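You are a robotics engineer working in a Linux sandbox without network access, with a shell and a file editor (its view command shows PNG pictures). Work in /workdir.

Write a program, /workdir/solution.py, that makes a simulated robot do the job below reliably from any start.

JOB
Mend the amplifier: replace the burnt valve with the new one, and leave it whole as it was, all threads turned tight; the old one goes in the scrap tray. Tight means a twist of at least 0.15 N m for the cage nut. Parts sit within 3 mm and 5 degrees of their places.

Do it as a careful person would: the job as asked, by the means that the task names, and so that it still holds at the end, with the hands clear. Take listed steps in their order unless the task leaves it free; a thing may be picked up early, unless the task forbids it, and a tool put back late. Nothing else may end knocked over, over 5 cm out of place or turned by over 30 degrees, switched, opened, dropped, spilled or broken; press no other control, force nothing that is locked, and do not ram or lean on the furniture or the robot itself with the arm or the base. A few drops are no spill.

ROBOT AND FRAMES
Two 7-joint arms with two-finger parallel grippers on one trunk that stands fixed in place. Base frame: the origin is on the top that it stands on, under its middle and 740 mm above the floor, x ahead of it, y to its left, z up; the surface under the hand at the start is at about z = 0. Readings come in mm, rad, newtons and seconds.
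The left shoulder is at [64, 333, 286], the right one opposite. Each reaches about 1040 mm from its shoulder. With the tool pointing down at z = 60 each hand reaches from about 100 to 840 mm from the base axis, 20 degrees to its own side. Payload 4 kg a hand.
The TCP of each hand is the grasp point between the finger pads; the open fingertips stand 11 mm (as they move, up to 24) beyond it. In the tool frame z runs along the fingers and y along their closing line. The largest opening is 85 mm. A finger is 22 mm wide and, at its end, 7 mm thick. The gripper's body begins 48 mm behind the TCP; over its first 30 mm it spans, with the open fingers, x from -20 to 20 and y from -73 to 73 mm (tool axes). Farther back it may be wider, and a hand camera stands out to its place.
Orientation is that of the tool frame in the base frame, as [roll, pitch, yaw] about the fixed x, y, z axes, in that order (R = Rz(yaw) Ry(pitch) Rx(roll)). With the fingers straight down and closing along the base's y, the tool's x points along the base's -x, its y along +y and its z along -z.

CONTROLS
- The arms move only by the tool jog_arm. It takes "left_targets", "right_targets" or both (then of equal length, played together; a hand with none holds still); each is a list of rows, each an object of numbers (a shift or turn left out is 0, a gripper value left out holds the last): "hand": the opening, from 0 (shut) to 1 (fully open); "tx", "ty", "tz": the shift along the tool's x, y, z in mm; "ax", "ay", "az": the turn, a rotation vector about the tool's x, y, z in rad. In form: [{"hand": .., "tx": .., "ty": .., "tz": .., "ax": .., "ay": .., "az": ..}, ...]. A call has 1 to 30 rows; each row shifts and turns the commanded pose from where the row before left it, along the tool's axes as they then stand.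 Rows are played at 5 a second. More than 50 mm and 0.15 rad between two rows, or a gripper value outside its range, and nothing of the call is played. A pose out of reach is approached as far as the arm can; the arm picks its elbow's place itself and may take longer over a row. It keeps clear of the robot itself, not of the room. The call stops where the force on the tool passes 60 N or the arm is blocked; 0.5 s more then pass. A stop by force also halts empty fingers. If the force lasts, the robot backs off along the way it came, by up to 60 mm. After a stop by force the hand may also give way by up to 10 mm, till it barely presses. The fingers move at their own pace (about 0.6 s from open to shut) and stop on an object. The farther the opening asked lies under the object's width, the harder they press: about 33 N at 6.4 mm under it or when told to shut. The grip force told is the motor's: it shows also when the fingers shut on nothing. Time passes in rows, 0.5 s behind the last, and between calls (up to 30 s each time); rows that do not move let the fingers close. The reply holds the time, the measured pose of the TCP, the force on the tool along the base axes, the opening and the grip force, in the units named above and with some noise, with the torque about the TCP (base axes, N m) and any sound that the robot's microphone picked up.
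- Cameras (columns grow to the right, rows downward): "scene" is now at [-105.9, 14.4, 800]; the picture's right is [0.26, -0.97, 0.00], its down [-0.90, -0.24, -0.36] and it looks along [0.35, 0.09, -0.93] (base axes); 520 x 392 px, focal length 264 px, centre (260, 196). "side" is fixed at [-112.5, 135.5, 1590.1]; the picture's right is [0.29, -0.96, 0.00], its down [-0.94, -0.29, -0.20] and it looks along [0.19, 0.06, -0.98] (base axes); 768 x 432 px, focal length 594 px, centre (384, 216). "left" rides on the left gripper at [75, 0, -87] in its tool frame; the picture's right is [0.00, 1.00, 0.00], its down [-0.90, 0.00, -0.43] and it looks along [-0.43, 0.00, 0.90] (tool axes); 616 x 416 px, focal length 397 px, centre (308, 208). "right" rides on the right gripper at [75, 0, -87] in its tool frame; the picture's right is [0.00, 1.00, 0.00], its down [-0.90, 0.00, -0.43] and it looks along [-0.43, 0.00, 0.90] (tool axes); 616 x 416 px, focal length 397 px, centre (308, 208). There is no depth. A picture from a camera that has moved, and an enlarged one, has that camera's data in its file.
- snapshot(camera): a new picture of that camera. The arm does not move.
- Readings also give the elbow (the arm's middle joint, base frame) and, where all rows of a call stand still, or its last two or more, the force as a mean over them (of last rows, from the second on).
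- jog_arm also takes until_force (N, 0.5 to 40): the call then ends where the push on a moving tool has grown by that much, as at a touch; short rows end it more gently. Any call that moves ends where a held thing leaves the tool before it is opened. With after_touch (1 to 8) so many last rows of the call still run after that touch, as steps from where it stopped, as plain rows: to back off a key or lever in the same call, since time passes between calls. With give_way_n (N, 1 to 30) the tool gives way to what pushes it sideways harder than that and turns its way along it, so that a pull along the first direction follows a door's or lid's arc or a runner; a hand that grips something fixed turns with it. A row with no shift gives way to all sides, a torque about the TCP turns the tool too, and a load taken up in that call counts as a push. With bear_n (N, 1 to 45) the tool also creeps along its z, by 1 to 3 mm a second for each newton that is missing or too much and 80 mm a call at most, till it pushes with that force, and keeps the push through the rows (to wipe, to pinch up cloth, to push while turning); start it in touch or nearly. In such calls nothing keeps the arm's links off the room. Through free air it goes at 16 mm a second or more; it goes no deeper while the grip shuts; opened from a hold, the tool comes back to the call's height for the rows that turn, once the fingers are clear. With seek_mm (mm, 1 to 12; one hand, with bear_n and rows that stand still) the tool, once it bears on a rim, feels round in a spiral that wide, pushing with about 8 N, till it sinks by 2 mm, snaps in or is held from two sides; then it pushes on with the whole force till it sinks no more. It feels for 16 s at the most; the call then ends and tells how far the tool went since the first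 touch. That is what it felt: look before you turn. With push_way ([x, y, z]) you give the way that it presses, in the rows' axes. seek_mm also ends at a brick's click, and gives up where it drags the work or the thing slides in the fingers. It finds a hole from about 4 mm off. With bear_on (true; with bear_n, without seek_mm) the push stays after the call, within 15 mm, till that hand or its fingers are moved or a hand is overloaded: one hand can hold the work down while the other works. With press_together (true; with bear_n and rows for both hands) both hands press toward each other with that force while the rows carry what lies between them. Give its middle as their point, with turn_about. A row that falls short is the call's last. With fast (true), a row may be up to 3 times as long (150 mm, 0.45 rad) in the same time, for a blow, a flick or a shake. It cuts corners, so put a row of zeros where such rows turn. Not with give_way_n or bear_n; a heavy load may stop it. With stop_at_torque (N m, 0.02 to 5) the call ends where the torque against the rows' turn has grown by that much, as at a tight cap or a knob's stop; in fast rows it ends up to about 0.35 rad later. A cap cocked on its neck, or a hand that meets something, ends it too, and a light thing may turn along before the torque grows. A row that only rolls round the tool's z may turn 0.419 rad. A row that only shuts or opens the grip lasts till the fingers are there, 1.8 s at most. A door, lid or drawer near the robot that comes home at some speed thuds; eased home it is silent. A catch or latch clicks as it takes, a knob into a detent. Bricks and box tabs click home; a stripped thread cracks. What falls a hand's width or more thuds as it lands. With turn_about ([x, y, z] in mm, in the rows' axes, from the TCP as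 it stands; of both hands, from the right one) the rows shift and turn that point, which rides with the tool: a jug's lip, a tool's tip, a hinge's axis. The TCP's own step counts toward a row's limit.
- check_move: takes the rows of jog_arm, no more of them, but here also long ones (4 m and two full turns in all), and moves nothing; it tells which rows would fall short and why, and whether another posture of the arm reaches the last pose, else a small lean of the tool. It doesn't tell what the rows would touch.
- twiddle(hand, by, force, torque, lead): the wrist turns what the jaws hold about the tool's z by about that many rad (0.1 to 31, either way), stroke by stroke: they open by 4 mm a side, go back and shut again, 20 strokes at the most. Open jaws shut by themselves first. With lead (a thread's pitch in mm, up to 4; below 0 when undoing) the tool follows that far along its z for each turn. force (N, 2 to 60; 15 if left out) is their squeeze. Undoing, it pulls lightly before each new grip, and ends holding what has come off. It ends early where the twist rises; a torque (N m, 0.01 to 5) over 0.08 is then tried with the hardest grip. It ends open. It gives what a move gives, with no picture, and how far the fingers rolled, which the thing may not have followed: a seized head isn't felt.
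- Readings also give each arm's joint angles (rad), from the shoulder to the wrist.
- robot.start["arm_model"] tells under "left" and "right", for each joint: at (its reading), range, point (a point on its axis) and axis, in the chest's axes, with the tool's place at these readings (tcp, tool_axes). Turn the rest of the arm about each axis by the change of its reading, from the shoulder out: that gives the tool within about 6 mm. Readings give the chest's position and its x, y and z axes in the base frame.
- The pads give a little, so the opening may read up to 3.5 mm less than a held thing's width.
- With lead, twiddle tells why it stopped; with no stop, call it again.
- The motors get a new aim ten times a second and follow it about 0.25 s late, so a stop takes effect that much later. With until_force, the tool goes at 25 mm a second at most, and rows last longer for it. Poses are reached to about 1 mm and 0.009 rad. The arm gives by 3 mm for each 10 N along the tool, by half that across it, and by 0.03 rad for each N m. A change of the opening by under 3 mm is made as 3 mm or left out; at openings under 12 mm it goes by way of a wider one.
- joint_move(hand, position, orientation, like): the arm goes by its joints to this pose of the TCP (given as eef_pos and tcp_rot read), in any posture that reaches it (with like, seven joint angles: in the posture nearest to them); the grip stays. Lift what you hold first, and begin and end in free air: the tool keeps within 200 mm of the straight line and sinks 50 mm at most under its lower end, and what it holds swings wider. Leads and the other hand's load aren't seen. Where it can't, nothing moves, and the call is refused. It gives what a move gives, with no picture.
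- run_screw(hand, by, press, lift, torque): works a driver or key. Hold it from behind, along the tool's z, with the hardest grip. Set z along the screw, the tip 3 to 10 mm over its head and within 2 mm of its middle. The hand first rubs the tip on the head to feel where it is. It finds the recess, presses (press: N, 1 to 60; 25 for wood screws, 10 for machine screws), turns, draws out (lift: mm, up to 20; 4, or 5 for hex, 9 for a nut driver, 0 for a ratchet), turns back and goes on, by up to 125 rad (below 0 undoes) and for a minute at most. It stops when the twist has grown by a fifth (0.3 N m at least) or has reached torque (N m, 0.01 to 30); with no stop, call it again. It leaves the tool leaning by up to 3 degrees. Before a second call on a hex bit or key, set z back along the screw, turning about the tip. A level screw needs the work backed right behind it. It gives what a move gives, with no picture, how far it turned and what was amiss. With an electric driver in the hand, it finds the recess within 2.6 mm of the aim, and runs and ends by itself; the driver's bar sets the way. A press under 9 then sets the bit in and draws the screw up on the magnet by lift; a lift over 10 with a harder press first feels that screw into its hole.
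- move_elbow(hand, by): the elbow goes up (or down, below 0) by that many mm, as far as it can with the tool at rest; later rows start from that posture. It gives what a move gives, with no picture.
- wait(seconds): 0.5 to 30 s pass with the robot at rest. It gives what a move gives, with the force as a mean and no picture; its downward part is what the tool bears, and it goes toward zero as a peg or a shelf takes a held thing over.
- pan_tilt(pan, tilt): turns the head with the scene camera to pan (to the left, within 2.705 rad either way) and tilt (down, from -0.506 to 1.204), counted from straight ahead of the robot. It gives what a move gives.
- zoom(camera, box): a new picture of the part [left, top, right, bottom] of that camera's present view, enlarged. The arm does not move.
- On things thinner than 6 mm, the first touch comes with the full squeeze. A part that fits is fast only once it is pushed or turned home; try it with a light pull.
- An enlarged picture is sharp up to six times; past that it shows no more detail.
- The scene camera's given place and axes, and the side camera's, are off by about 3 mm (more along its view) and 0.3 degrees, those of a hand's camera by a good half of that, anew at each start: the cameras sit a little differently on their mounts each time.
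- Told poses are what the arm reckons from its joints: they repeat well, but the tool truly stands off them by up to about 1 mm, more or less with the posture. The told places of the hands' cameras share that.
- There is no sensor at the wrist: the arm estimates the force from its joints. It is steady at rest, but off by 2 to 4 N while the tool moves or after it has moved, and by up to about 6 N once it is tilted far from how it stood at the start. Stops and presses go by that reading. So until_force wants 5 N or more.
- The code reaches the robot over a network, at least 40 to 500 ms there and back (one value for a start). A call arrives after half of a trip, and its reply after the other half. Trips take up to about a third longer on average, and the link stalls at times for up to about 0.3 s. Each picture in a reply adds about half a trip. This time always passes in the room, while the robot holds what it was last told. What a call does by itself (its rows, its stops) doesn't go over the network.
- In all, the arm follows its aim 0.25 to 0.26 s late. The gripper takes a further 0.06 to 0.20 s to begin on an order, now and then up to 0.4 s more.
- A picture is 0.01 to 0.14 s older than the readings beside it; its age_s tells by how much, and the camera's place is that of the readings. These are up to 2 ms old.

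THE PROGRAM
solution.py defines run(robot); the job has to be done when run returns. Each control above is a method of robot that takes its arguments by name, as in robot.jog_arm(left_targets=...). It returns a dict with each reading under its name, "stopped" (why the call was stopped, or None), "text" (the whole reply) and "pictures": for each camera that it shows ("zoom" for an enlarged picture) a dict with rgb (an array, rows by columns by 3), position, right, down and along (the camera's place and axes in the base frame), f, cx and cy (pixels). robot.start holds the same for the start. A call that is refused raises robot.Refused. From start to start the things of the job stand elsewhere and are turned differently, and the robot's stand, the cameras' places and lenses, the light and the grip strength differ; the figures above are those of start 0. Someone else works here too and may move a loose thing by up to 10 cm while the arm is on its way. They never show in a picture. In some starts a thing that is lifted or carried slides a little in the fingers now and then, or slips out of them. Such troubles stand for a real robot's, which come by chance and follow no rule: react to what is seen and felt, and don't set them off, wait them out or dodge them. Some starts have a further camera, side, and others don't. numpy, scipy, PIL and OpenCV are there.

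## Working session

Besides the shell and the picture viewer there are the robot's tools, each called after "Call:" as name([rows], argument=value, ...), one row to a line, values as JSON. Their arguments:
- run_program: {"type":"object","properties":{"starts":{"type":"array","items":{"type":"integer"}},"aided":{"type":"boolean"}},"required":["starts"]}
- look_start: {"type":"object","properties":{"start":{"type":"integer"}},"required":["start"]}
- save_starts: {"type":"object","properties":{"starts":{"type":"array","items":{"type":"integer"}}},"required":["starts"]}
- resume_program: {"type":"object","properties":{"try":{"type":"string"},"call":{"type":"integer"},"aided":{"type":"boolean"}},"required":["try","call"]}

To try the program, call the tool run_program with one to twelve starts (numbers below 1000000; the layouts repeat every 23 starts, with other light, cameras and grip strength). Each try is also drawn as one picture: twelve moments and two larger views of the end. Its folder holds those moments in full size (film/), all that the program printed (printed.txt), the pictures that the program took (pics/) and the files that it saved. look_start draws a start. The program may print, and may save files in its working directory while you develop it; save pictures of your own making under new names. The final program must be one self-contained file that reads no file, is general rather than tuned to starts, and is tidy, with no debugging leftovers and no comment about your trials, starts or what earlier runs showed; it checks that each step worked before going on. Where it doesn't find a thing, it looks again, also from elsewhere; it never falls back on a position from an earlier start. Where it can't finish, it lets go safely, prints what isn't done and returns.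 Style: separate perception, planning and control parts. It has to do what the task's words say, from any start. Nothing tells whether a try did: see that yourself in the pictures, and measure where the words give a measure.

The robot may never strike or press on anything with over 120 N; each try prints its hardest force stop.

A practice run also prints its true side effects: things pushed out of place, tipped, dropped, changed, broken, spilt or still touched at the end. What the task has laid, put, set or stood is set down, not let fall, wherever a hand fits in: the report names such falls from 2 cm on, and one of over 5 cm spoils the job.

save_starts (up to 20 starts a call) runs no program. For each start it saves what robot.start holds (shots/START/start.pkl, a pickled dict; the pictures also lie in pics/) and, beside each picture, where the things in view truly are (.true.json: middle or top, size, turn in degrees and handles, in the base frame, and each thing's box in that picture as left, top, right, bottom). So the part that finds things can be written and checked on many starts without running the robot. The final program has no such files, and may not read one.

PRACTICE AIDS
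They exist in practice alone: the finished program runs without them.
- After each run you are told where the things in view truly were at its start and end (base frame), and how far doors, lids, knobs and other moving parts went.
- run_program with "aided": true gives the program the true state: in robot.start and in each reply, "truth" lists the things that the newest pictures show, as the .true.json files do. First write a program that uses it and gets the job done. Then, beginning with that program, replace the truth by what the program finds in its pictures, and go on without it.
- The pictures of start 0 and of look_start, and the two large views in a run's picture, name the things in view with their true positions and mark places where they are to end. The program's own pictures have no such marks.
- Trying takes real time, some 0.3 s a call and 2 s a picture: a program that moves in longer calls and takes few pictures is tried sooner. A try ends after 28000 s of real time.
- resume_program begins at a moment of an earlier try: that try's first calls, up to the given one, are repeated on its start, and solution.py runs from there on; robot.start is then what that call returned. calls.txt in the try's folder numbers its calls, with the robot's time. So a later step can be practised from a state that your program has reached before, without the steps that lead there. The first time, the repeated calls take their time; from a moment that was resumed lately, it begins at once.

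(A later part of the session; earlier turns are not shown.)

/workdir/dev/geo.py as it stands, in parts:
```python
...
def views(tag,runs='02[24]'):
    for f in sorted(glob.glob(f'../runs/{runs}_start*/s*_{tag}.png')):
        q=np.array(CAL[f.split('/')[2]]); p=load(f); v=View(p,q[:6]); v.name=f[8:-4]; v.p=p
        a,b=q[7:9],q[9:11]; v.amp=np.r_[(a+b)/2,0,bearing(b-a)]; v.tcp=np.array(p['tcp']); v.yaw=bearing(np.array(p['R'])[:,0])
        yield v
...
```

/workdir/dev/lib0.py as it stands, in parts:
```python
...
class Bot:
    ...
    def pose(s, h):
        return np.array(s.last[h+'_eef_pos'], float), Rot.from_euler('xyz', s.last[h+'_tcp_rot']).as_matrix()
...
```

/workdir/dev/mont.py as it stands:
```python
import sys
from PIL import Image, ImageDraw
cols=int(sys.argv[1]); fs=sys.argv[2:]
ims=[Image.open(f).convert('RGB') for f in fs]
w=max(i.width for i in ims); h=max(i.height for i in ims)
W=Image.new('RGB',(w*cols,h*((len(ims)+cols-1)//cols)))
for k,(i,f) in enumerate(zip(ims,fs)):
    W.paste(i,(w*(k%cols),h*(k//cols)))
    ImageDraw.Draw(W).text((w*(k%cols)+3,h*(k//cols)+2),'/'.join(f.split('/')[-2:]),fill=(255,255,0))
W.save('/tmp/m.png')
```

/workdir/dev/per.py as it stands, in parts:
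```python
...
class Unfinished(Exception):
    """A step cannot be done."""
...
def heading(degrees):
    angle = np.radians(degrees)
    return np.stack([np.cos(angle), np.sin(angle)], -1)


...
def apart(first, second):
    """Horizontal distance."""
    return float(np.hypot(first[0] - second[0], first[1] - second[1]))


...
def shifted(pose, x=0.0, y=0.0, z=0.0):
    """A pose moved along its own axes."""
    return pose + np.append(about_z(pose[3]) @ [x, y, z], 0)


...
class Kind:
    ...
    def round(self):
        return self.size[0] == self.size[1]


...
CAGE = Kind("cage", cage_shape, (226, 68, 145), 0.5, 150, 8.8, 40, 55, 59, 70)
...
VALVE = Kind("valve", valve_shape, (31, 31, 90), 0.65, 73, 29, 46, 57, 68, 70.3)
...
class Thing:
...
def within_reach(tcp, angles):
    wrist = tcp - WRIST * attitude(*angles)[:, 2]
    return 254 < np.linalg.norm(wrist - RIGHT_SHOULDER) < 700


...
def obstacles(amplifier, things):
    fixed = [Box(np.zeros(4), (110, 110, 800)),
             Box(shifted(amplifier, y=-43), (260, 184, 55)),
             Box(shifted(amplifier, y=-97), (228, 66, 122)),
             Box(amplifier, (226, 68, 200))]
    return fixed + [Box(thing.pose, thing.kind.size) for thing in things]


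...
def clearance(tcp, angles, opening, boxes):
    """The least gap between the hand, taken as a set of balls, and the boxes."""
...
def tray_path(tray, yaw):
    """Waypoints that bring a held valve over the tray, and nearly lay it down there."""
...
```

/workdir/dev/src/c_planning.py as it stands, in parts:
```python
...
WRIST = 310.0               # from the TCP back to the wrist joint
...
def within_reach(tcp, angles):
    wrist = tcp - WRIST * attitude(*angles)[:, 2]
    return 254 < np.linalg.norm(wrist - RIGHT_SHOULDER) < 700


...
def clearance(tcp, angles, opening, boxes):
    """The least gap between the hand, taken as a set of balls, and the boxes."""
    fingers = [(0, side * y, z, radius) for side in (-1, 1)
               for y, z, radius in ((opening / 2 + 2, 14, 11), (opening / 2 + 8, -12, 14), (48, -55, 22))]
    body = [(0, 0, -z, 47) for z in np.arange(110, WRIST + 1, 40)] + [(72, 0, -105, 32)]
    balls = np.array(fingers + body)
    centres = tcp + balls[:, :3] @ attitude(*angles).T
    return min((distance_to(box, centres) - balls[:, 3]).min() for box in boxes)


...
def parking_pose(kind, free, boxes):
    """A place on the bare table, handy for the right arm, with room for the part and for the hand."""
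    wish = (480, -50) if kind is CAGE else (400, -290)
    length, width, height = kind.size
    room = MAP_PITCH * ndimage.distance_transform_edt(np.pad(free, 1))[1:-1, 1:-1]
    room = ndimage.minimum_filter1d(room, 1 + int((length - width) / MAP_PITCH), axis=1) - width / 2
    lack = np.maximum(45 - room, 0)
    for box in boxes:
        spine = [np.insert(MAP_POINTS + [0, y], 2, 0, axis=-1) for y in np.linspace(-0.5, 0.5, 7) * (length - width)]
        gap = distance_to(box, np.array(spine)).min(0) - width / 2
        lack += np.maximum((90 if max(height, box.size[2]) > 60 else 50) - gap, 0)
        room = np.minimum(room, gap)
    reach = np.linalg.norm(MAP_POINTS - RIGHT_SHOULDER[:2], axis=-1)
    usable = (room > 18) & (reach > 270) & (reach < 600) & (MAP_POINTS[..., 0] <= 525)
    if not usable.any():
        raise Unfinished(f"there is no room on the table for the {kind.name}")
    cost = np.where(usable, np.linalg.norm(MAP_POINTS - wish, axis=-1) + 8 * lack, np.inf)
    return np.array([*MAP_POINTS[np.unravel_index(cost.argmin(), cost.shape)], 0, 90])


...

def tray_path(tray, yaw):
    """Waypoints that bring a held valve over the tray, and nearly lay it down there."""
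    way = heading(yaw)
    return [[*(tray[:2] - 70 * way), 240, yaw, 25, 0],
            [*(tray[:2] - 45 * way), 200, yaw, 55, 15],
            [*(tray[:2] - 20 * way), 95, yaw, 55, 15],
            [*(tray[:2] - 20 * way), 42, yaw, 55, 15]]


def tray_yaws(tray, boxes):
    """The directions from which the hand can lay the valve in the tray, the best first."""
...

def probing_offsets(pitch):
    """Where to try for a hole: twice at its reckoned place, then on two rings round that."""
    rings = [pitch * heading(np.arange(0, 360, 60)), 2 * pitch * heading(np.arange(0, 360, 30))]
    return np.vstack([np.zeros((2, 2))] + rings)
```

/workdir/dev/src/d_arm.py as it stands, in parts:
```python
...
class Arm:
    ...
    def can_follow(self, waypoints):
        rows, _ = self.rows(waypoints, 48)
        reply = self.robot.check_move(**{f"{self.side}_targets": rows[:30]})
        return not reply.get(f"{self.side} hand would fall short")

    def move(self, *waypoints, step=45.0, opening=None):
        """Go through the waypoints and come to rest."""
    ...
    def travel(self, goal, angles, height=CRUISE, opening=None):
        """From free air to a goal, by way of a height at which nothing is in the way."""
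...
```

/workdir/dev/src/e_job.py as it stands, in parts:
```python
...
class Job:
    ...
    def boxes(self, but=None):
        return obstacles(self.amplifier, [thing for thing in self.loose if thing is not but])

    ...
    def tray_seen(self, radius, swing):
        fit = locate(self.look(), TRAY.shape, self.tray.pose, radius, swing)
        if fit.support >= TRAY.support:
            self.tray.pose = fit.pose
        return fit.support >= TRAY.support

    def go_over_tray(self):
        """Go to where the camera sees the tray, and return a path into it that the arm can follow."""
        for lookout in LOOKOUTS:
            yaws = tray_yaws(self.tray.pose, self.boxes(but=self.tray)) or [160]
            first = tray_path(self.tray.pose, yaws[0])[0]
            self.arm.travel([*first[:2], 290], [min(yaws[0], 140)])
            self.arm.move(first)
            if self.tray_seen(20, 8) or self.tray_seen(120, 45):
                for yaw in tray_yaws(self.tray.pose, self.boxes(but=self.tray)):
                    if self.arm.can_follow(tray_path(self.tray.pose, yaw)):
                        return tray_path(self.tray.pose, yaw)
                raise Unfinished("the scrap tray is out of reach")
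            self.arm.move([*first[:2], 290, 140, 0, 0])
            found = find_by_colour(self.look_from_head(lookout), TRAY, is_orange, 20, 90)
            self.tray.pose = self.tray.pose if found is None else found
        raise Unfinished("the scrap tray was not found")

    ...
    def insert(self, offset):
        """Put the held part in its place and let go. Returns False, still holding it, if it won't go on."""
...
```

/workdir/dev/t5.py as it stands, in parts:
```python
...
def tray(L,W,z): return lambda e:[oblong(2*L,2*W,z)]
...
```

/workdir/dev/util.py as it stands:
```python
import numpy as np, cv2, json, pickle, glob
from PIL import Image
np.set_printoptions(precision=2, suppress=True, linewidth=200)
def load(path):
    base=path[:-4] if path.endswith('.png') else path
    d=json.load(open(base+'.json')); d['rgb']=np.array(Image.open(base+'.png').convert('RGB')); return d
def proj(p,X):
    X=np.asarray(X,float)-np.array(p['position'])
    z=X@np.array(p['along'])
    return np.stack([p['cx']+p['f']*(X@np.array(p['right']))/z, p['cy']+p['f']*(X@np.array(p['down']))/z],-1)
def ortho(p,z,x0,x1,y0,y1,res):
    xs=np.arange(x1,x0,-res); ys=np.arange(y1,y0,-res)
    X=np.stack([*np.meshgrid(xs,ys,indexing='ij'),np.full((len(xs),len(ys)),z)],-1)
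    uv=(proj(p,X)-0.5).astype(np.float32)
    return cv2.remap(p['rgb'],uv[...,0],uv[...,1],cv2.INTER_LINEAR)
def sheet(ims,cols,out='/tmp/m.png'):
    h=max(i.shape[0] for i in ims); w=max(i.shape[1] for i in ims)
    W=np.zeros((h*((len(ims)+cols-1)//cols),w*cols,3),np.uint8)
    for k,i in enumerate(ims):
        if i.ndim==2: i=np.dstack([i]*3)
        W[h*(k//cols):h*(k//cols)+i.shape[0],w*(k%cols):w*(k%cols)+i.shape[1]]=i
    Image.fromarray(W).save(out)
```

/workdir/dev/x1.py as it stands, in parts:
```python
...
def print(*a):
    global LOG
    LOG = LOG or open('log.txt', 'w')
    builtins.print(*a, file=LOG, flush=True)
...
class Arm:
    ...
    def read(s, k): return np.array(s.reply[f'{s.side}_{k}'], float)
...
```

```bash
        """Turn a nut that sits on its stud down, until it is both low and tight."""
        tight = False
        for _ in range(8):
            home, _ = self.hover(NUT, offset, NUT.home + NUT.grip + 35, opening=NUT.opening)
            height = self.height_in_place(NUT, offset)
            if height is None:
                raise Unfinished("the cage nut is not seen on its stud")
            if tight and height < 1.2:
                return
            low, high = stroke_range(home)
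            self.arm.move([*self.arm.aim, low if tight else high])
            if not self.descend_on(Thing(NUT, home + [0, 0, max(height - 0.5, 0), 0]), None):
                continue
            if tight:
                self.arm.stroke(-1, 15)
                self.arm.grip(34)
            for _ in range(16):
                sink = 0.5 if self.arm.position[2] > NUT.home + NUT.grip - 1 else 0
                if self.arm.stroke(1, 21, sink, stop_at_torque=NUT_TORQUE - 0.03):
                    break
                self.arm.stroke(-1, 34)
            tight = self.arm.tighten(NUT_TORQUE)
            self.arm.grip(NUT.opening)
            self.arm.rise(35, step=15)
        raise Unfinished("the cage nut does not get tight")

    def put_back(self, kind, offset):
        self.deliver(self.parking[kind, offset], lambda: self.insert(offset))
        if kind is NUT:
            self.screw_down(offset)
            self.arm.rise(30)
            self.arm.raise_elbow()
        elif kind is not CAP:
            self.check_home(kind, offset)

    def withdraw(self):
        """Set down what is still held, and take the hand away."""
        if self.held:
            self.set_down(self.held, parking_pose(self.held.kind, self.free, self.boxes()))
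        self.arm.travel([300, -150, 330], [90], height=290, opening=FULL_OPENING)


def run(robot):
    job = Job(robot)
    steps = job.steps()
    try:
        while steps:
            _, action, *arguments = steps[0]
            action(*arguments)
            steps.pop(0)
    except (Unfinished, Dropped, robot.Refused) as reason:
        print(f"Stopped: {reason}. Not done: {'; '.join(step[0] for step in steps)}.")
    try:
        job.withdraw()
    except (Unfinished, Dropped, robot.Refused) as reason:
        print(f"The hand could not be withdrawn: {reason}.")
    if not steps:
        print("The amplifier is mended.")
E
cat > z_dev.py <<'E'


# ---------------- development logging ----------------
import builtins, json, functools, traceback
np.set_printoptions(precision=1, suppress=True, linewidth=220)
_log = open('log.txt', 'w'); _state = dict(truth=[], n=0, job=None, clock=0, depth=0)
def log(*a): builtins.print(*a, file=_log, flush=True)
def _near(name, X):
    c = [t for t in _state['truth'] if name in t['name'] and 'centre' in t]
    if not c: return None
    t = min(c, key=lambda t: np.linalg.norm(np.array([*t['centre'][:2], t['foot_top_z'][0]])-X[:3]))
    return np.array([*t['centre'][:2], t['foot_top_z'][0]])-X[:3], t['tilt']
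class _Robot:
    def __init__(s, r): s.r = r; s.start = r.start; s.Refused = r.Refused; s.n = 0
    def __getattr__(s, name):
        def f(**k):
            s.n += 1
            try: r = getattr(s.r, name)(**k)
            except s.Refused as e: log('  REFUSED', name, e); raise
            if 'truth' in r: _state['truth'] = r['truth']
            if 'right_eef_pos' in r and name != 'check_move':
                _state['clock'] = r['clock']; g = lambda k: np.array(r['right_'+k])
                extra = [l for l in r['text'].split('\n') if not l.startswith(('left_', 'right_', 'chest', 'head', 'clock', 'stopped')) and 'joints allow' not in l]
                log(f"  #{s.n} [{r['clock']}] {name} {len(k.get('right_targets', []))}{[x for x in k if 'targets' not in x] or ''} p={g('eef_pos')} F={g('ft_force')} Mz={g('moment')[2]} w={g('gripper_width')} g={g('finger_force')} q={g('joint angles')}", (r['stopped'] or '')[:110], extra or '')
            elif name == 'check_move': log(f'  #{s.n} check_move', {k: v for k, v in r.items() if 'short' in k}, r['text'][:200].replace('\n', ' | '))
            else:
                _state['n'] += 1; log(f'  #{s.n} {name}', k, 'pic', _state['n'])
                p = list(r['pictures'].values())[0]; d = {k: np.asarray(v).tolist() for k, v in p.items() if k != 'rgb'}; j = _state['job']
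                d.update(truth=r.get('truth', []), mount=j.mount.tolist(), tcp=j.arm.position.tolist(), R=j.arm.axes.tolist(), width=j.arm.width, amp=None if j.amplifier is None else j.amplifier.tolist())
                from PIL import Image
                Image.fromarray(p['rgb']).save(f"s{_state['n']:03d}.png"); json.dump(d, open(f"s{_state['n']:03d}.json", 'w'))
            return r
        return f
def _fmt(x):
    if isinstance(x, Thing): return f'<{x.kind.name} {x.pose}>'
    if isinstance(x, Kind): return x.name
    if isinstance(x, View): return 'view'
    if isinstance(x, Fit): return f'{x.pose} s={x.support:.2f}'
    if callable(x): return getattr(x, '__name__', 'f')
    if isinstance(x, (tuple, list)): return '('+', '.join(_fmt(y) for y in x)+')'
    if isinstance(x, float): return f'{x:.2f}'
    return str(x)
_NAMES = dict(nut_shape='cage nut', cap_shape='clamp cap', clamp_shape='valve clamp', cage_shape='valve cage', valve_shape='new valve', tray_shape='scrap tray')
def _wrap_fit(f):
    def g(view, shape, guess, *a):
        r = f(view, shape, guess, *a); t = _near(_NAMES.get(shape.__name__, '??'), r.pose)
        log(f"FIT {f.__name__} pic{_state['n']} {shape.__name__} {_fmt(a[:2])} d={r.pose-guess} -> {_fmt(r)}", f'truth-fit={t[0]} tilt {t[1]}' if t else ''); return r
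    return g
locate, locate_height = _wrap_fit(locate), _wrap_fit(locate_height)
def _wrap(name, f):
    @functools.wraps(f)
    def g(*a, **k):
        args = a[1:] if isinstance(a[0], Job) else a[:1]
        log(f"CALL {name} {_fmt(args)[:150]}")
        try: r = f(*a, **k)
        except Exception as e: log('RAISE', name, type(e).__name__, e); raise
        j = _state['job']
        if r is not None or j.held: log(f'RET {name}', _fmt(r)[:150] if r is not None else '', f'held={j.held_pose()} off={j.offset}' if j.held and j.offset is not None else '')
        return r
    return g
for _n in 'take_off put_back scrap_burnt_valve plug_in_new_valve measure_amplifier find pick_up set_down take_hold enter press push_home screw_down go_over_tray lay_in_tray check_home withdraw unscrew pull_out'.split():
    if hasattr(Job, _n): setattr(Job, _n, _wrap(_n, getattr(Job, _n)))
for _n in 'grasp_angles parking_pose tray_yaws find_burnt_side'.split(): globals()[_n] = _wrap(_n, globals()[_n])
_init = Job.__init__
def _job_init(s, robot): _state['job'] = s; _init(s, robot)
Job.__init__ = _job_init
_run = run
def run(robot):
    try: _run(_Robot(robot))
    except Exception: log(traceback.format_exc()); raise
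    j = _state['job']; log('END', _state['clock'], 'mount', j.mount[:3], np.degrees(j.mount[3:])*10, 'amp', j.amplifier)
E
cd ..; cat > build.sh <<'E'
#!/bin/sh
cd /workdir/dev
cat src/a_head.py src/b_perception.py src/c_planning.py > per.py
cat src/[a-e]_*.py > final.py
if [ "$1" = final ]; then cp final.py ../solution.py; else cat final.py src/z_dev.py > ../solution.py; fi
python3 -m pyflakes final.py 2>/dev/null; python3 -c "import ast;ast.parse(open('/workdir/solution.py').read())"; wc -l final.py
E
chmod +x build.sh; ./build.sh
cat > t10.py <<'E'
from t6 import *
import time
for k,v in enumerate(S[12:]):
    t0=time.time()
    A=find_by_colour(v,AMPLIFIER,is_dark,130,180); T=Thing(TRAY,find_by_colour(v,TRAY,is_orange,20,90)); St=Thing(STAND,find_by_colour(v,STAND,is_wood,22,90))
    V=Thing(VALVE,np.r_[truth(v,'new valve')['centre'][:2],10,0]); loose=[T,St,V]; free=free_table(v); o=[]
    for kind in (CAGE,CLAMP,NUT,NUT,CAP,CAP):
        try: loose.append(Thing(kind,parking_pose(kind,free,obstacles(A,loose)))); o.append(loose[-1].pose[:2].astype(int).tolist())
        except Unfinished as e: o.append(None)
    B=obstacles(A,loose[1:]); ys=tray_yaws(T.pose,B); l=np.array(tray_path(T.pose,ys[0])[-1]) if ys else None
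    g=grasp_angles(V,obstacles(A,loose[:2]+loose[3:]))
    print(k,round(A[3]),o,ys[:4],ys and round(clearance(l[:3]+[0,0,6],l[3:],46,B)),tuple(map(int,g)),round(clearance(V.pose[:3]+[0,0,73],g,46,obstacles(A,loose[:2]+loose[3:]))),round(time.time()-t0,1))
E
python3 t10.py
```

```text
1227 final.py
0 92 [[480, -50], [385, -310], [465, -290], [465, -365], [310, -220], [345, -155]] [165, 170, 175, 180] 33 (45, 0) 16 1.8
1 87 [[480, -50], [385, -310], [465, -290], [465, -365], [435, -435], [320, -420]] [160, 155, 165, 170] 69 (90, 0) 36 2.2
2 83 [[480, -50], [385, -310], [465, -290], [465, -365], [310, -220], [525, -260]] [160, 155, 165, 150] 38 (90, 0) 36 1.3
3 89 [[505, -40], [400, -300], [480, -290], [320, -245], [480, -365], [330, -400]] [145, 140, 135, 130] 35 (90, 0) 36 1.5
4 94 [[480, -50], [385, -310], [465, -290], [465, -365], [310, -220], [345, -155]] [165, 170, 175, 180] 76 (30, 0) 13 1.5
5 78 [[480, -50], [385, -310], [465, -290], [465, -365], [310, -220], [435, -435]] [160, 155, 165, 150] 94 (90, 0) 19 1.2
6 112 [[490, -55], [380, -305], [460, -290], [460, -365], [305, -210], [525, -325]] [160, 155, 165, 170] 52 (60, 0) 28 1.4
7 88 [[480, -50], [385, -310], [465, -290], [465, -365], [345, -180], [435, -435]] [200, 205, 195, 190] 29 (75, -12) 36 1.6
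8 82 [[480, -50], [385, -310], [465, -290], [465, -365], [435, -435], [320, -420]] [210, 155, 215, 205] 30 (90, 0) 36 1.7
9 89 [[490, -50], [395, -310], [475, -290], [315, -230], [475, -365], [325, -410]] [160, 165, 170, 175] 71 (90, 0) 36 1.9
10 82 [[480, -50], [385, -310], [465, -290], [465, -365], [435, -435], [320, -420]] [135, 140, 145, 150] 30 (90, 0) 36 1.7
11 88 [[480, -50], [385, -310], [465, -290], [465, -365], [345, -180], [435, -435]] [160, 155, 165, 150] 57 (90, 0) 36 1.2
12 95 [[480, -50], [385, -310], [465, -290], [465, -365], [310, -220], [345, -155]] [160, 165, 170, 175] 23 (45, 0) 30 2.3
13 86 [[480, -50], [385, -310], [465, -290], [465, -365], [345, -180], [435, -435]] [155, 160, 165, 170] 34 (60, 0) 32 1.5
14 89 [[500, -50], [390, -300], [470, -290], [470, -365], [315, -230], [325, -410]] [160, 155, 165, 150] 38 (90, 0) 36 1.8
15 90 [[480, -50], [400, -320], [480, -290], [480, -365], [325, -405], [335, -315]] [160, 165, 200, 195] 32 (90, 0) 36 1.6
16 97 [[495, -50], [385, -300], [465, -290], [465, -365], [310, -220], [360, -165]] [165, 170, 175, 180] 76 (45, 0) 17 1.4
17 84 [[480, -50], [385, -310], [465, -290], [465, -365], [345, -180], [435, -435]] [160, 155, 165, 150] 38 (90, 0) 35 1.5
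18 88 [[480, -50], [385, -310], [465, -290], [465, -365], [435, -435], [320, -420]] [160, 155, 165, 150] 75 (90, 0) 35 1.6
19 67 [[480, -50], [385, -310], [465, -290], [465, -365], [435, -435], [320, -420]] [165, 170, 175, 180] 44 (90, 0) 36 2.0
20 90 [[525, -50], [400, -290], [480, -290], [320, -245], [480, -365], [330, -390]] [160, 155, 165, 170] 88 (90, 0) 36 1.4
21 107 [[480, -50], [385, -310], [465, -290], [465, -365], [310, -220], [345, -155]] [] [] (90, -6) 16 1.3
22 73 [[480, -50], [385, -310], [465, -290], [465, -365], [435, -435], [320, -420]] [160, 155, 165, 150] 53 (90, 0) 36 1.6
```

```bash
cd /workdir/dev; grep -n "TRAY\|BURNT at" ../runs/024_start21/log.txt | cut -c1-200; python3 - <<'E'
import sys; sys.path.insert(0,'.')
from geo import *
v=[v for v in views('tray_near','024') if 'start21' in v.name][0]; print(v.tcp,v.yaw)
T=np.array([61,-152,0,89.]); A=np.array([151,107,0,107.]); V=Thing(VALVE,np.array([179,-135,10,0.]))
for off in (-30,0,30):
  o=[]
  for yaw in range(130,261,10):
    l=np.array(tray_path(shifted(T,off),yaw)[-1]); o.append((yaw,int(within_reach(l[:3],l[3:])),round(clearance(l[:3]+[0,0,6],l[3:],46,obstacles(A,[V])[-1:])),round(clearance(l[:3]+[0,0,6],l[3:],46,obstacles(A,[])))))
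  print(off,o)
E
python3 mont.py 3 ../runs/024_start21/s05[012]*.png ../runs/024_start21/s049*.png ../runs/024_start21/s001*.png ../start0/pics/000_scene.png
```

```text
188:TRAY [  78.3 -162.7   50.8]
193:BURNT at {'name': 'burnt valve', 'centre': [66.0, -149.0, 19.0], 'size': [31.0, 31.0, 90.0], 'yaw': -123.0, 'tilt': 91, 'foot_top_z': [-3.0, 41.0]} {'name': 'scrap tray', 'centre': [61.0, -152.0, 
[  79.1 -163.2   89.6] 124.7902077794933
-30 [(130, 0, 39, 114), (140, 0, 24, 109), (150, 0, 10, 105), (160, 1, 1, 100), (170, 1, 2, 96), (180, 1, -14, 83), (190, 1, -30, 73), (200, 1, -36, 60), (210, 1, -34, 41), (220, 1, -24, -1), (230, 1, -6, -41), (240, 1, 12, -47), (250, 1, 18, -44), (260, 1, 25, -19)]
0 [(130, 0, 12, 85), (140, 0, -1, 81), (150, 0, -5, 76), (160, 1, -6, 72), (170, 1, -24, 66), (180, 1, -36, 54), (190, 1, -36, 44), (200, 1, -35, 39), (210, 1, -21, 15), (220, 1, -3, -20), (230, 1, 8, -47), (240, 1, 11, -47), (250, 1, 18, -45), (260, 1, 28, -28)]
30 [(130, 0, -2, 58), (140, 0, -5, 54), (150, 1, -17, 49), (160, 1, -33, 44), (170, 1, -36, 37), (180, 1, -36, 25), (190, 1, -27, 17), (200, 1, -10, 17), (210, 1, 7, -10), (220, 1, 6, -42), (230, 1, 10, -47), (240, 1, 19, -47), (250, 1, 31, -47), (260, 1, 44, -38)]
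```

View /tmp/m.png

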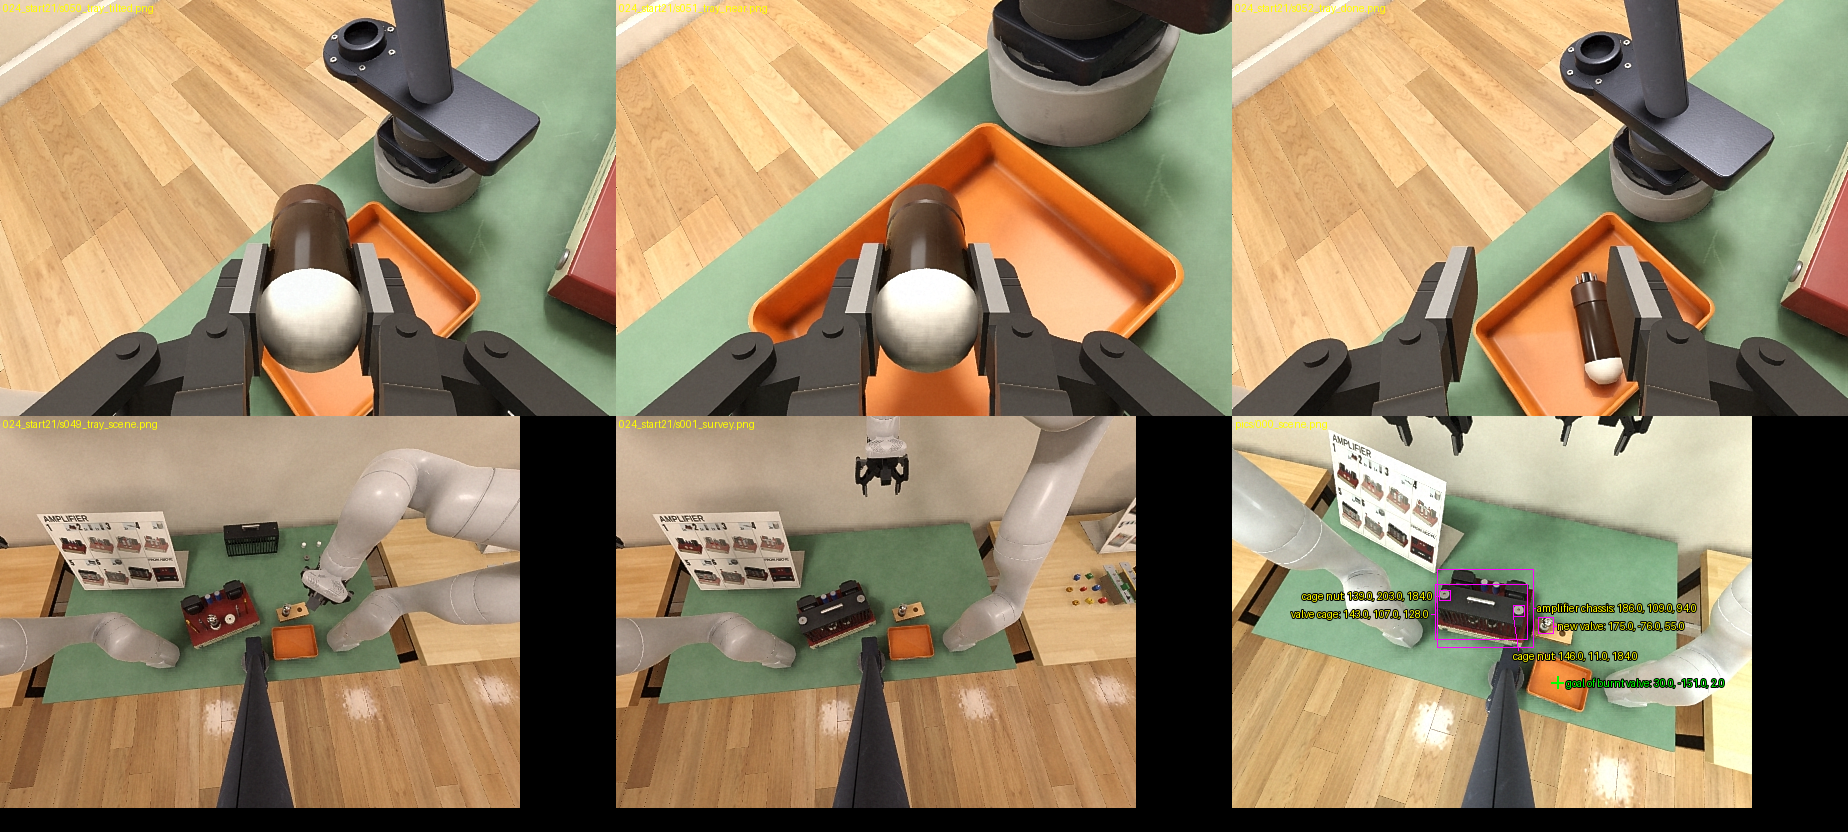

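```bash
cd /workdir/dev; python3 - <<'E'
s=open('src/c_planning.py').read()
old=s[s.index("def tray_path("):s.index("def probing_offsets")]
new='''def tray_path(spot, yaw):
    """Waypoints that bring a held valve over a spot in the tray, and nearly lay it down there."""
    return np.array([[*(spot - back * heading(yaw)), z, yaw, tilt, roll]
                     for back, z, tilt, roll in ((70, 240, 25, 0), (45, 200, 55, 15), (18, 95, 55, 15), (18, 42, 55, 15))])


def tray_paths(tray, boxes):
    """The ways in which the hand can lay the valve in the tray, the best first."""
    rated = []
    for yaw in range(100, 226, 5):
        for along in (0, -12, 12, -24, 24):
            path = tray_path(shifted(tray, along)[:2], yaw)
            tcp, angles = path[-1, :3] + [0, 0, 8], path[-1, 3:]
            gap = clearance(tcp, angles, VALVE.opening, boxes)
            if within_reach(tcp, angles) and gap > -5 and abs(along) + 45 * abs(heading(yaw - tray[3])[0]) < 56:
                rated.append((min(gap, 25) - 0.1 * abs(yaw - 160) - 0.15 * abs(along), path))
    return [path for _, path in sorted(rated, key=lambda entry: -entry[0])]


'''
s=s.replace(old,new).replace("return 254 < np","return 249 < np")
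s=s.replace("body = [(0, 0, -z, 47) for z in np.arange(110, WRIST + 1, 40)] + [(72, 0, -105, 32)]","body = [(0, 0, -110, 40), (72, 0, -105, 32)] + [(0, 0, -z, 46) for z in np.arange(150, WRIST + 1, 40)]")
s=s.replace("wish = (480, -50) if kind is CAGE else (400, -290)","wish = (485, -30) if kind is CAGE else (420, -270)").replace("lack = np.maximum(45 - room, 0)","lack = np.maximum(55 - room, 0)").replace("> 60 else 50) - gap","> 60 else 42) - gap")
open('src/c_planning.py','w').write(s)
s=open('src/e_job.py').read()
old=s[s.index("            yaws = tray_yaws("):s.index("                raise Unfinished(\"the scrap tray is out of reach\")")]
new='''            paths = tray_paths(self.tray.pose, self.boxes(but=self.tray)) or [tray_path(self.tray.pose[:2], 160)]
            first = paths[0][0]
            self.arm.travel([*first[:2], 290], [min(first[3], 140)])
            self.arm.move(first)
            if self.tray_seen(20, 8) or self.tray_seen(120, 45):
                for path in tray_paths(self.tray.pose, self.boxes(but=self.tray))[:20]:
                    if self.arm.can_follow(path):
                        return path
'''
s=s.replace(old,new)
open('src/e_job.py','w').write(s)
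s=open('src/z_dev.py').read().replace("parking_pose tray_yaws find","parking_pose find"); open('src/z_dev.py','w').write(s)
s=open('t10.py').read()
s=s[:s.index("    B=obstacles")]+'''    B=obstacles(A,loose[1:]); P=tray_paths(T.pose,B); l=P[0][-1] if P else None
    print(k,o,len(P),P and (l[3],round(apart(l[:2]+18*heading(l[3]),T.pose)),round(clearance(l[:3]+[0,0,8],l[3:],46,B))))
'''
open('t10.py','w').write(s)
E
./build.sh; python3 t10.py | sed 's/np.float64//g; s/, /,/g'
```

```text
1226 final.py
0 [[485,-30],[405,-300],[480,-270],[330,-270],[475,-335],[340,-205]] 32 ((165.0),0,34)
1 [[485,-30],[405,-300],[480,-270],[330,-270],[475,-335],[335,-335]] 65 ((160.0),0,71)
2 [[485,-30],[405,-300],[480,-270],[330,-270],[475,-335],[335,-335]] 87 ((160.0),0,41)
3 [[500,-25],[420,-300],[345,-270],[495,-270],[350,-335],[490,-335]] 71 ((150.0),0,28)
4 [[485,-30],[405,-300],[480,-270],[330,-270],[475,-335],[340,-205]] 56 ((165.0),0,75)
5 [[485,-30],[405,-300],[480,-270],[330,-270],[475,-335],[340,-205]] 74 ((160.0),0,96)
6 [[495,-30],[400,-290],[475,-270],[475,-340],[330,-270],[330,-210]] 60 ((160.0),0,55)
7 [[485,-30],[405,-300],[480,-270],[330,-280],[475,-335],[335,-215]] 37 ((200.0),0,33)
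8 [[485,-30],[405,-300],[480,-270],[480,-340],[335,-315],[335,-375]] 74 ((150.0),0,31)
9 [[495,-30],[400,-290],[475,-270],[475,-340],[330,-270],[335,-330]] 65 ((160.0),0,70)
10 [[485,-30],[405,-300],[480,-270],[480,-340],[335,-280],[335,-340]] 56 ((145.0),0,28)
11 [[485,-30],[405,-300],[480,-270],[330,-270],[475,-335],[350,-190]] 70 ((160.0),0,65)
12 [[485,-30],[405,-300],[480,-270],[330,-270],[475,-335],[340,-205]] 21 ((160.0),0,24)
13 [[485,-30],[405,-300],[480,-270],[330,-270],[475,-335],[335,-335]] 35 ((160.0),0,33)
14 [[500,-30],[405,-290],[480,-270],[330,-270],[475,-335],[335,-335]] 98 ((160.0),0,40)
15 [[485,-30],[405,-300],[480,-270],[480,-340],[335,-325],[465,-405]] 58 ((160.0),0,35)
16 [[495,-30],[400,-290],[475,-270],[475,-340],[330,-270],[330,-210]] 56 ((160.0),0,82)
17 [[485,-30],[405,-300],[480,-270],[330,-270],[475,-335],[340,-205]] 83 ((160.0),0,41)
18 [[485,-30],[405,-300],[480,-270],[330,-270],[475,-335],[335,-335]] 77 ((160.0),0,77)
19 [[485,-30],[405,-300],[480,-270],[330,-270],[475,-335],[335,-335]] 59 ((165.0),0,47)
20 [[525,-25],[415,-275],[490,-270],[340,-270],[485,-335],[345,-335]] 74 ((160.0),0,87)
21 [[485,-30],[405,-300],[480,-270],[330,-270],[475,-335],[340,-205]] 14 ((170.0),24,2)
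22 [[485,-30],[405,-300],[480,-270],[480,-340],[335,-290],[335,-350]] 79 ((160.0),0,55)
```

Call:
run_program(starts=[37], aided=true)

```text
start 37: the program ran to its end; ended at 235 s after 107 calls; force stops 0; side effects: none; picture: runs/025_start37/film.png
truly, at the start (base frame, mm): amplifier chassis middle [197.0, 143.0, 94.0], turned -91.0 degrees; valve cage middle [154.0, 143.0, 128.0], turned -91.0 degrees; new valve middle [344.0, -45.0, 55.0], turned 167.0 degrees; cage nut middle [156.0, 239.0, 184.0], turned -91.0 degrees; cage nut middle [153.0, 47.0, 184.0], turned -91.0 degrees; scrap tray top [183.0, -127.0, 2.0], turned -96.0 degrees; amplifier leaflet middle [417.0, 397.0, 133.0], turned -89.0 degrees; valve stand middle [337.0, -74.0, 11.0], turned -103.0 degrees; scrap tray middle [183.0, -127.0, 18.0], turned -96.0 degrees
truly, at the end (base frame, mm): amplifier chassis middle [197.0, 143.0, 94.0], turned -91.0 degrees; valve cage middle [154.0, 143.0, 128.0], turned -91.0 degrees; new valve middle [344.0, -45.0, 55.0], turned 167.0 degrees; cage nut middle [156.0, 239.0, 184.0], turned -91.0 degrees; cage nut middle [451.0, -165.0, 12.0], turned 8.0 degrees; scrap tray top [183.0, -127.0, 2.0], turned -96.0 degrees; valve stand middle [337.0, -74.0, 11.0], turned -103.0 degrees; scrap tray middle [183.0, -127.0, 18.0], turned -96.0 degrees; amplifier leaflet middle [417.0, 397.0, 133.0], turned -89.0 degrees
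Stopped: the cage nut could not be picked up. Not done: take off a cage nut; take off a cage nut; take off a cage; take off a clamp cap; take off a clamp cap; take off a clamp; put the burnt valve in the scrap tray; plug in the new valve; put back a clamp; put back a clamp cap; put back a clamp cap; put back a cage; put back a cage nut; put back a cage nut.
```

```bash
cd /workdir; sed -E 's/ q=\[[^]]*\]//; s/  +/ /g' runs/025_start37/log.txt | cut -c1-210 | awk 'NR<=45 || NR>62' | head -110
```

```text
 #1 [1.6] jog_arm 0 p=[373.1 -50.1 387.7] F=[ 0.1 -0.1 -0.1] Mz=0.01 w=85.2 g=0.1 
 #2 [3.0] jog_arm 4 p=[300. -50.7 387.3] F=[ 0.1 -0.4 0.8] Mz=0.02 w=85.2 g=0.1 
 #3 [5.3] joint_move 0['hand', 'position', 'like', 'orientation'] p=[300.2 -50.6 387.2] F=[ 0.1 -0.4 0.9] Mz=0.02 w=85.2 g=0.0 
 #4 [8.3] jog_arm 12 p=[300.1 -59.6 430.3] F=[1.2 0.8 0.8] Mz=-0.06 w=85.2 g=0.1 
 #5 [9.7] pan_tilt 0['pan', 'tilt'] p=[300.1 -59.6 430.3] F=[1.1 0.8 0.8] Mz=-0.06 w=85.2 g=0.1 
 #6 snapshot {'camera': 'scene'} pic 1
FIT locate pic1 closed_amplifier_shape (91.00, 180) d=[-26.4 -11.2 -0. -0.6] -> [153.6 138.8 -0. 89.4] s=0.97 
FIT locate pic1 closed_amplifier_shape (91.00, 180) d=[21. 81.5 0. -3.9] -> [96. 76.5 0. 86.1] s=0.40 
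FIT locate pic1 closed_amplifier_shape (91.00, 180) d=[-24. 29. -0. -11.3] -> [296. 299. -0. 78.7] s=0.52 
FIT locate pic1 tray_shape (56.00, 90) d=[ -6.7 -10.3 0. -7.2] -> [ 183.3 -130.3 0. 82.8] s=0.92 truth-fit=[-0.3 3.3 -0. ] tilt 0
FIT locate pic1 stand_shape (42.00, 90) d=[ 8.5 28.1 -0. -12.5] -> [338.5 -76.9 -0. 77.5] s=1.00 
FIT locate pic1 stand_shape (42.00, 90) d=[ 3.2 -27.3 0. -12.5] -> [338.2 -77.3 0. 77.5] s=0.98 
FIT locate pic1 stand_shape (42.00, 90) d=[23.1 23.7 0. 1.3] -> [543.1 288.7 0. 91.3] s=0.75 
FIT locate pic1 stand_shape (42.00, 90) d=[ 22.1 -12.2 0. -97.8] -> [ 372.1 -567.2 0. -7.8] s=0.48 
CALL measure_amplifier ()
 #7 [14.9] jog_arm 14 p=[154.2 174.1 289.8] F=[0.8 0.6 1. ] Mz=0.09 w=85.2 g=0.0 
 #8 snapshot {'camera': 'right'} pic 2
FIT locate pic2 closed_amplifier_shape (25, 5) d=[ 1.3 2.5 0. -0.1] -> [154.9 141.4 0. 89.3] s=0.89 
 #9 [17.1] jog_arm 6 p=[155.5 237.3 265. ] F=[0.6 1.1 1. ] Mz=-0.02 w=85.2 g=0.0 
 #10 snapshot {'camera': 'right'} pic 3
FIT locate pic3 nut_shape (8) d=[ 0.2 -0.2 0. -0. ] -> [156.4 237.2 176. 89.3] s=0.79 truth-fit=[-0.4 1.8 -0. ] tilt 0
 #11 [19.0] jog_arm 5 p=[156.4 237.4 245. ] F=[1.6 0.8 0.7] Mz=0.04 w=85.2 g=0.1 
 #12 snapshot {'camera': 'right'} pic 4
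FIT locate pic4 nut_shape (8) d=[ 0.3 -0.3 0. -0. ] -> [156.4 237. 176. 89.3] s=0.72 truth-fit=[-0.4 2. -0. ] tilt 0
 #13 [25.3] jog_arm 27 p=[156.5 237.9 218.2] F=[ 1.2 -1.7 0.9] Mz=0.02 w=55.3 g=0.0 
 #14 snapshot {'camera': 'right'} pic 5
FIT locate pic5 nut_shape (8) d=[ 1.6 3.8 0. -0. ] -> [157.7 241.1 176. 89.3] s=0.81 truth-fit=[-1.7 -2.1 -0. ] tilt 0
 #15 [31.8] jog_arm 28 p=[154.3 44.7 265.4] F=[-0.4 1.3 -0.1] Mz=-0.08 w=85.2 g=0.1 
 #16 snapshot {'camera': 'right'} pic 6
FIT locate pic6 nut_shape (8) d=[-0.6 -0.2 0. -0. ] -> [153.2 45.2 176. 89.3] s=0.71 truth-fit=[-0.2 1.8 -0. ] tilt 0
 #17 [35.6] jog_arm 15 p=[153.4 45.5 245.1] F=[ 1.1 -0.4 0.9] Mz=0.06 w=85.2 g=0.0 
 #18 snapshot {'camera': 'right'} pic 7
FIT locate pic7 nut_shape (8) d=[ 2. 1.5 0. -0. ] -> [155.8 46.9 176. 89.3] s=0.74 truth-fit=[-2.8 0.1 -0. ] tilt 0
 #19 [41.9] jog_arm 27 p=[153.8 45.1 217.2] F=[0.4 0. 0.6] Mz=0.08 w=55.3 g=0.0 
 #20 snapshot {'camera': 'right'} pic 8
FIT locate pic8 nut_shape (8) d=[-2.3 2.8 0. -0. ] -> [151.4 48.2 176. 89.3] s=0.97 truth-fit=[ 1.6 -1.2 -0. ] tilt 0
RET measure_amplifier True 
CALL find (<valve [338.5 -76.9 10. 77.5]>)
 #21 [46.4] jog_arm 18 p=[338.4 -75.8 173.1] F=[ 2.5 -0.6 1.8] Mz=0.18 w=85.2 g=0.1 
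 #22 snapshot {'camera': 'right'} pic 9
FIT locate pic9 valve_shape (45, 0) d=[ 6.5 31.5 0. -0. ] -> [345. -45.4 10. 77.5] s=0.87 truth-fit=[-1. 0.4 -0. ] tilt 0
CALL parking_pose (cage)
RET parking_pose [505. -30. 0. 90.] 
CALL parking_pose (clamp)
RET parking_pose [ 410. -290. 0. 90.] 
 #29 [59.5] jog_arm 7['until_force'] p=[153.9 47. 203. ] F=[0.5 0.4 1.2] Mz=0.09 w=48.5 g=0.1 
 #30 [60.6] jog_arm 3 p=[153.8 47. 203.5] F=[0.6 0.4 1.2] Mz=0.09 w=48.5 g=0.1 
CALL take_hold (<cage nut [153.6 47.3 176. 89. ]>)
 #31 [62.3] jog_arm 1 p=[153.2 47.4 203.3] F=[1.2 0.5 2.5] Mz=-0.04 w=24.8 g=43.6 
RET take_hold True held=[153.6 47.3 176. -91. ] off=[ 0.5 0.1 27.3]
 #32 [65.5] jog_arm 9 p=[152.7 47.2 204.3] F=[-2.5 -1.4 1.7] Mz=-0.02 w=24.5 g=43.1 
 #33 [69.2] jog_arm 9 p=[153. 47.1 203.8] F=[ 1.3 -0.1 1.2] Mz=0.05 w=34.3 g=0.0 
 #34 [72.6] jog_arm 9 p=[153.3 47.3 204.7] F=[-2.1 -3.6 0.7] Mz=-0.01 w=24.0 g=20.4 
 #35 [75.8] jog_arm 9 p=[152.4 47.1 204.6] F=[-0.8 -0.7 0.5] Mz=-0.02 w=34.0 g=0.1 
 #36 [79.0] jog_arm 9 p=[153. 47.4 205.4] F=[-2.6 -1.8 0.2] Mz=0.11 w=23.6 g=16.9 
 #37 [82.7] jog_arm 9 p=[153. 47.4 204.5] F=[ 0.5 -0.3 1.2] Mz=0.07 w=34.3 g=0.1 
 #38 [85.9] jog_arm 9 p=[153.4 47.4 205.6] F=[-3.9 -1.5 1.4] Mz=-0.07 w=23.6 g=20.4 
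 #39 [89.8] jog_arm 9 p=[152.7 47.3 205.1] F=[0.3 0.1 1.6] Mz=-0.04 w=34.0 g=0.1 
 #40 [93.2] jog_arm 9 p=[153.4 47.2 206. ] F=[-2.4 0. 0.1] Mz=0.12 w=23.6 g=20.0 
 #41 [96.5] jog_arm 9 p=[152.7 47.8 205.5] F=[0.5 0.1 0.7] Mz=0.05 w=34.0 g=0.0 
 #42 [99.7] jog_arm 9 p=[153. 47.3 206.4] F=[-5. 0.4 0.4] Mz=0.02 w=23.6 g=21.2 
 #43 [103.4] jog_arm 9 p=[153. 47.2 206. ] F=[0.9 0. 0. ] Mz=0.01 w=34.0 g=0.0 
 #44 [106.6] jog_arm 9 p=[153.2 47.3 206.9] F=[-3.3 -0.8 0.7] Mz=0.06 w=23.6 g=20.6 
 #45 [109.8] jog_arm 9 p=[152.9 47.6 206.7] F=[ 0.6 -0.2 0.8] Mz=-0.01 w=34.0 g=0.1 
 #46 [113.3] jog_arm 9 p=[153.1 47.2 207.5] F=[-2.9 -1.7 0.4] Mz=0.04 w=23.6 g=20.0 
 #47 [116.7] jog_arm 9 p=[152.1 47.1 207.1] F=[-0.5 0.4 0.3] Mz=0.09 w=34.0 g=0.1 
 #48 [120.2] jog_arm 9 p=[152.6 47.2 208. ] F=[-4.3 -0.9 0.5] Mz=0.16 w=23.6 g=19.7 
 #49 [123.8] jog_arm 9 p=[153.1 47.2 207.7] F=[ 1.3 -1. 0.8] Mz=0.09 w=34.0 g=0.1 
 #50 [127.3] jog_arm 9 p=[153.4 47.2 208.4] F=[-3.4 -0.1 1.7] Mz=0.04 w=23.6 g=19.9 
 #51 [130.5] jog_arm 9 p=[152.5 47.8 207.9] F=[ 0.6 -0.4 1.7] Mz=-0.04 w=34.0 g=0.0 
 #52 [133.9] jog_arm 9 p=[152.9 47.2 209.1] F=[-5. -2.1 0.9] Mz=0.03 w=23.6 g=20.5 
 #53 [138.1] jog_arm 9 p=[153.1 47.2 209. ] F=[ 0.8 -0.1 0.9] Mz=0.01 w=34.0 g=0.0 
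 #54 [141.3] jog_arm 9 p=[153.5 47.6 210.2] F=[-1.6 -1.5 0.5] Mz=0.02 w=24.0 g=20.2 
 #55 [144.6] jog_arm 9 p=[152.3 47.6 209.2] F=[ 1.1 -1.2 1.4] Mz=0.09 w=34.0 g=0.0 
 #56 [148.1] jog_arm 9 p=[153. 47.6 209.9] F=[-2.9 -1.1 0.4] Mz=0.07 w=24.0 g=16.4 
CALL take_hold (<cage nut [153.6 47.3 182.9 89. ]>)
 #57 [149.1] jog_arm 1 p=[153.1 47.5 210.2] F=[-3. -1.2 0.4] Mz=0.06 w=24.0 g=40.8 
RET take_hold True held=[153.6 47.3 182.9 89. ] off=[-0.7 -0.4 27.3]
 #58 [151.1] jog_arm 7['until_force'] p=[153.5 47.6 223. ] F=[ 0.2 0.1 -0.4] Mz=0.02 w=24.0 g=41.2 
RET unscrew held=[154.1 47.3 195.7 88.6] off=[-0.7 -0.4 27.3]
CALL set_down (<cage nut [153.6 47.3 182.9 89. ]>, [ 485. -270. 0. 90.])
 #59 [154.2] jog_arm 19 p=[ 486.1 -270.4 231.2] F=[ 1. -0.5 1.6] Mz=-0.05 w=0.0 g=34.0 stopped in row 13 (right hand): the held thing left the tool; the commanded pose is now the measured one ['heard: thud']
 #60 [155.4] wait 0['seconds'] p=[ 485.8 -270.1 231.2] F=[ 1.1 -0.6 1.4] Mz=-0.03 w=0.0 g=33.7 
RAISE set_down Dropped 
CALL pick_up (<cage nut [ 485.3 -270.7 0. 3.7]>)
CALL find (<cage nut [ 485.3 -270.7 0. 3.7]>)
 #61 [157.4] jog_arm 7 p=[ 485.1 -270.1 116.6] F=[0.3 0.3 0. ] Mz=0.13 w=84.8 g=0.1 
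 #62 snapshot {'camera': 'right'} pic 11
FIT locate pic11 nut_shape (12, 0) d=[-9.9 -2.2 0. 0. ] -> [ 475.4 -272.9 0. 3.7] s=0.00 truth-fit=[-24.4 107.9 0. ] tilt 90
FIT locate pic11 nut_shape (130, 0) d=[-107.5 -63.3 0. -0. ] -> [ 377.8 -334.1 0. 3.7] s=0.31 truth-fit=[ 73.2 169.1 -0. ] tilt 90
 #63 [161.0] jog_arm 10 p=[ 485.5 -216.4 300.4] F=[0.2 0.1 0.5] Mz=0.18 w=84.8 g=0.0 
 #64 snapshot {'camera': 'right'} pic 12
FIT locate pic12 nut_shape (150, 0) d=[-37.2 109.5 0. -0. ] -> [ 448.1 -161.2 0. 3.7] s=0.56 truth-fit=[ 2.9 -3.8 -0. ] tilt 90
 #65 [164.8] jog_arm 13 p=[ 537.3 -252.5 300.3] F=[ 1.5 0.1 -0.3] Mz=-0.02 w=84.8 g=0.1 
 #66 snapshot {'camera': 'right'} pic 13
FIT locate pic13 nut_shape (150, 0) d=[-22.5 99.8 0. 0. ] -> [ 462.8 -170.9 0. 3.7] s=0.62 truth-fit=[-11.8 5.9 -0. ] tilt 90
CALL grasp_angles (<cage nut [ 462.8 -170.9 0. 3.7]>)
RET grasp_angles (105, 0) 
 #67 [169.9] jog_arm 20 p=[ 462.1 -170.4 61.2] F=[ 0.9 -0.2 0.9] Mz=0.03 w=47.9 g=0.1 
 #68 snapshot {'camera': 'right'} pic 14
FIT locate pic14 nut_shape (12, 0) d=[-6.4 7.5 -0. 0. ] -> [ 456.4 -163.5 -0. 3.7] s=0.56 truth-fit=[-5.4 -1.5 0. ] tilt 90
 #69 [171.4] jog_arm 3 p=[ 457.1 -163.1 57.6] F=[ 1.5 -0.8 1. ] Mz=0.07 w=47.9 g=0.0 
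 #70 [172.6] jog_arm 3 p=[ 456.1 -163.3 56.4] F=[ 1.4 -0.8 0.9] Mz=0.08 w=47.9 g=0.1 
 #71 [173.8] jog_arm 3 p=[ 457.2 -163.3 57.6] F=[ 1. -0.8 0.5] Mz=0.04 w=47.9 g=0.1 
 #72 [175.8] jog_arm 7['until_force'] p=[ 456.4 -163.4 26.6] F=[0.3 0.1 0.9] Mz=0.03 w=47.9 g=0.1 
 #73 snapshot {'camera': 'right'} pic 15
FIT locate pic15 nut_shape (3, 0) d=[-2.1 2.8 0. -0. ] -> [ 454.3 -160.6 0. 3.7] s=0.28 truth-fit=[-3.3 -4.4 -0. ] tilt 90
 #74 [177.7] jog_arm 5 p=[ 456.6 -163.2 86.7] F=[ 0. 0.5 -0.5] Mz=-0.01 w=47.9 g=0.1 
CALL find (<cage nut [ 456.4 -163.5 -0. 3.7]>)
 #75 [179.4] jog_arm 6 p=[ 456.4 -164.3 117.3] F=[0. 0.3 1. ] Mz=0.04 w=84.8 g=0.1 
```

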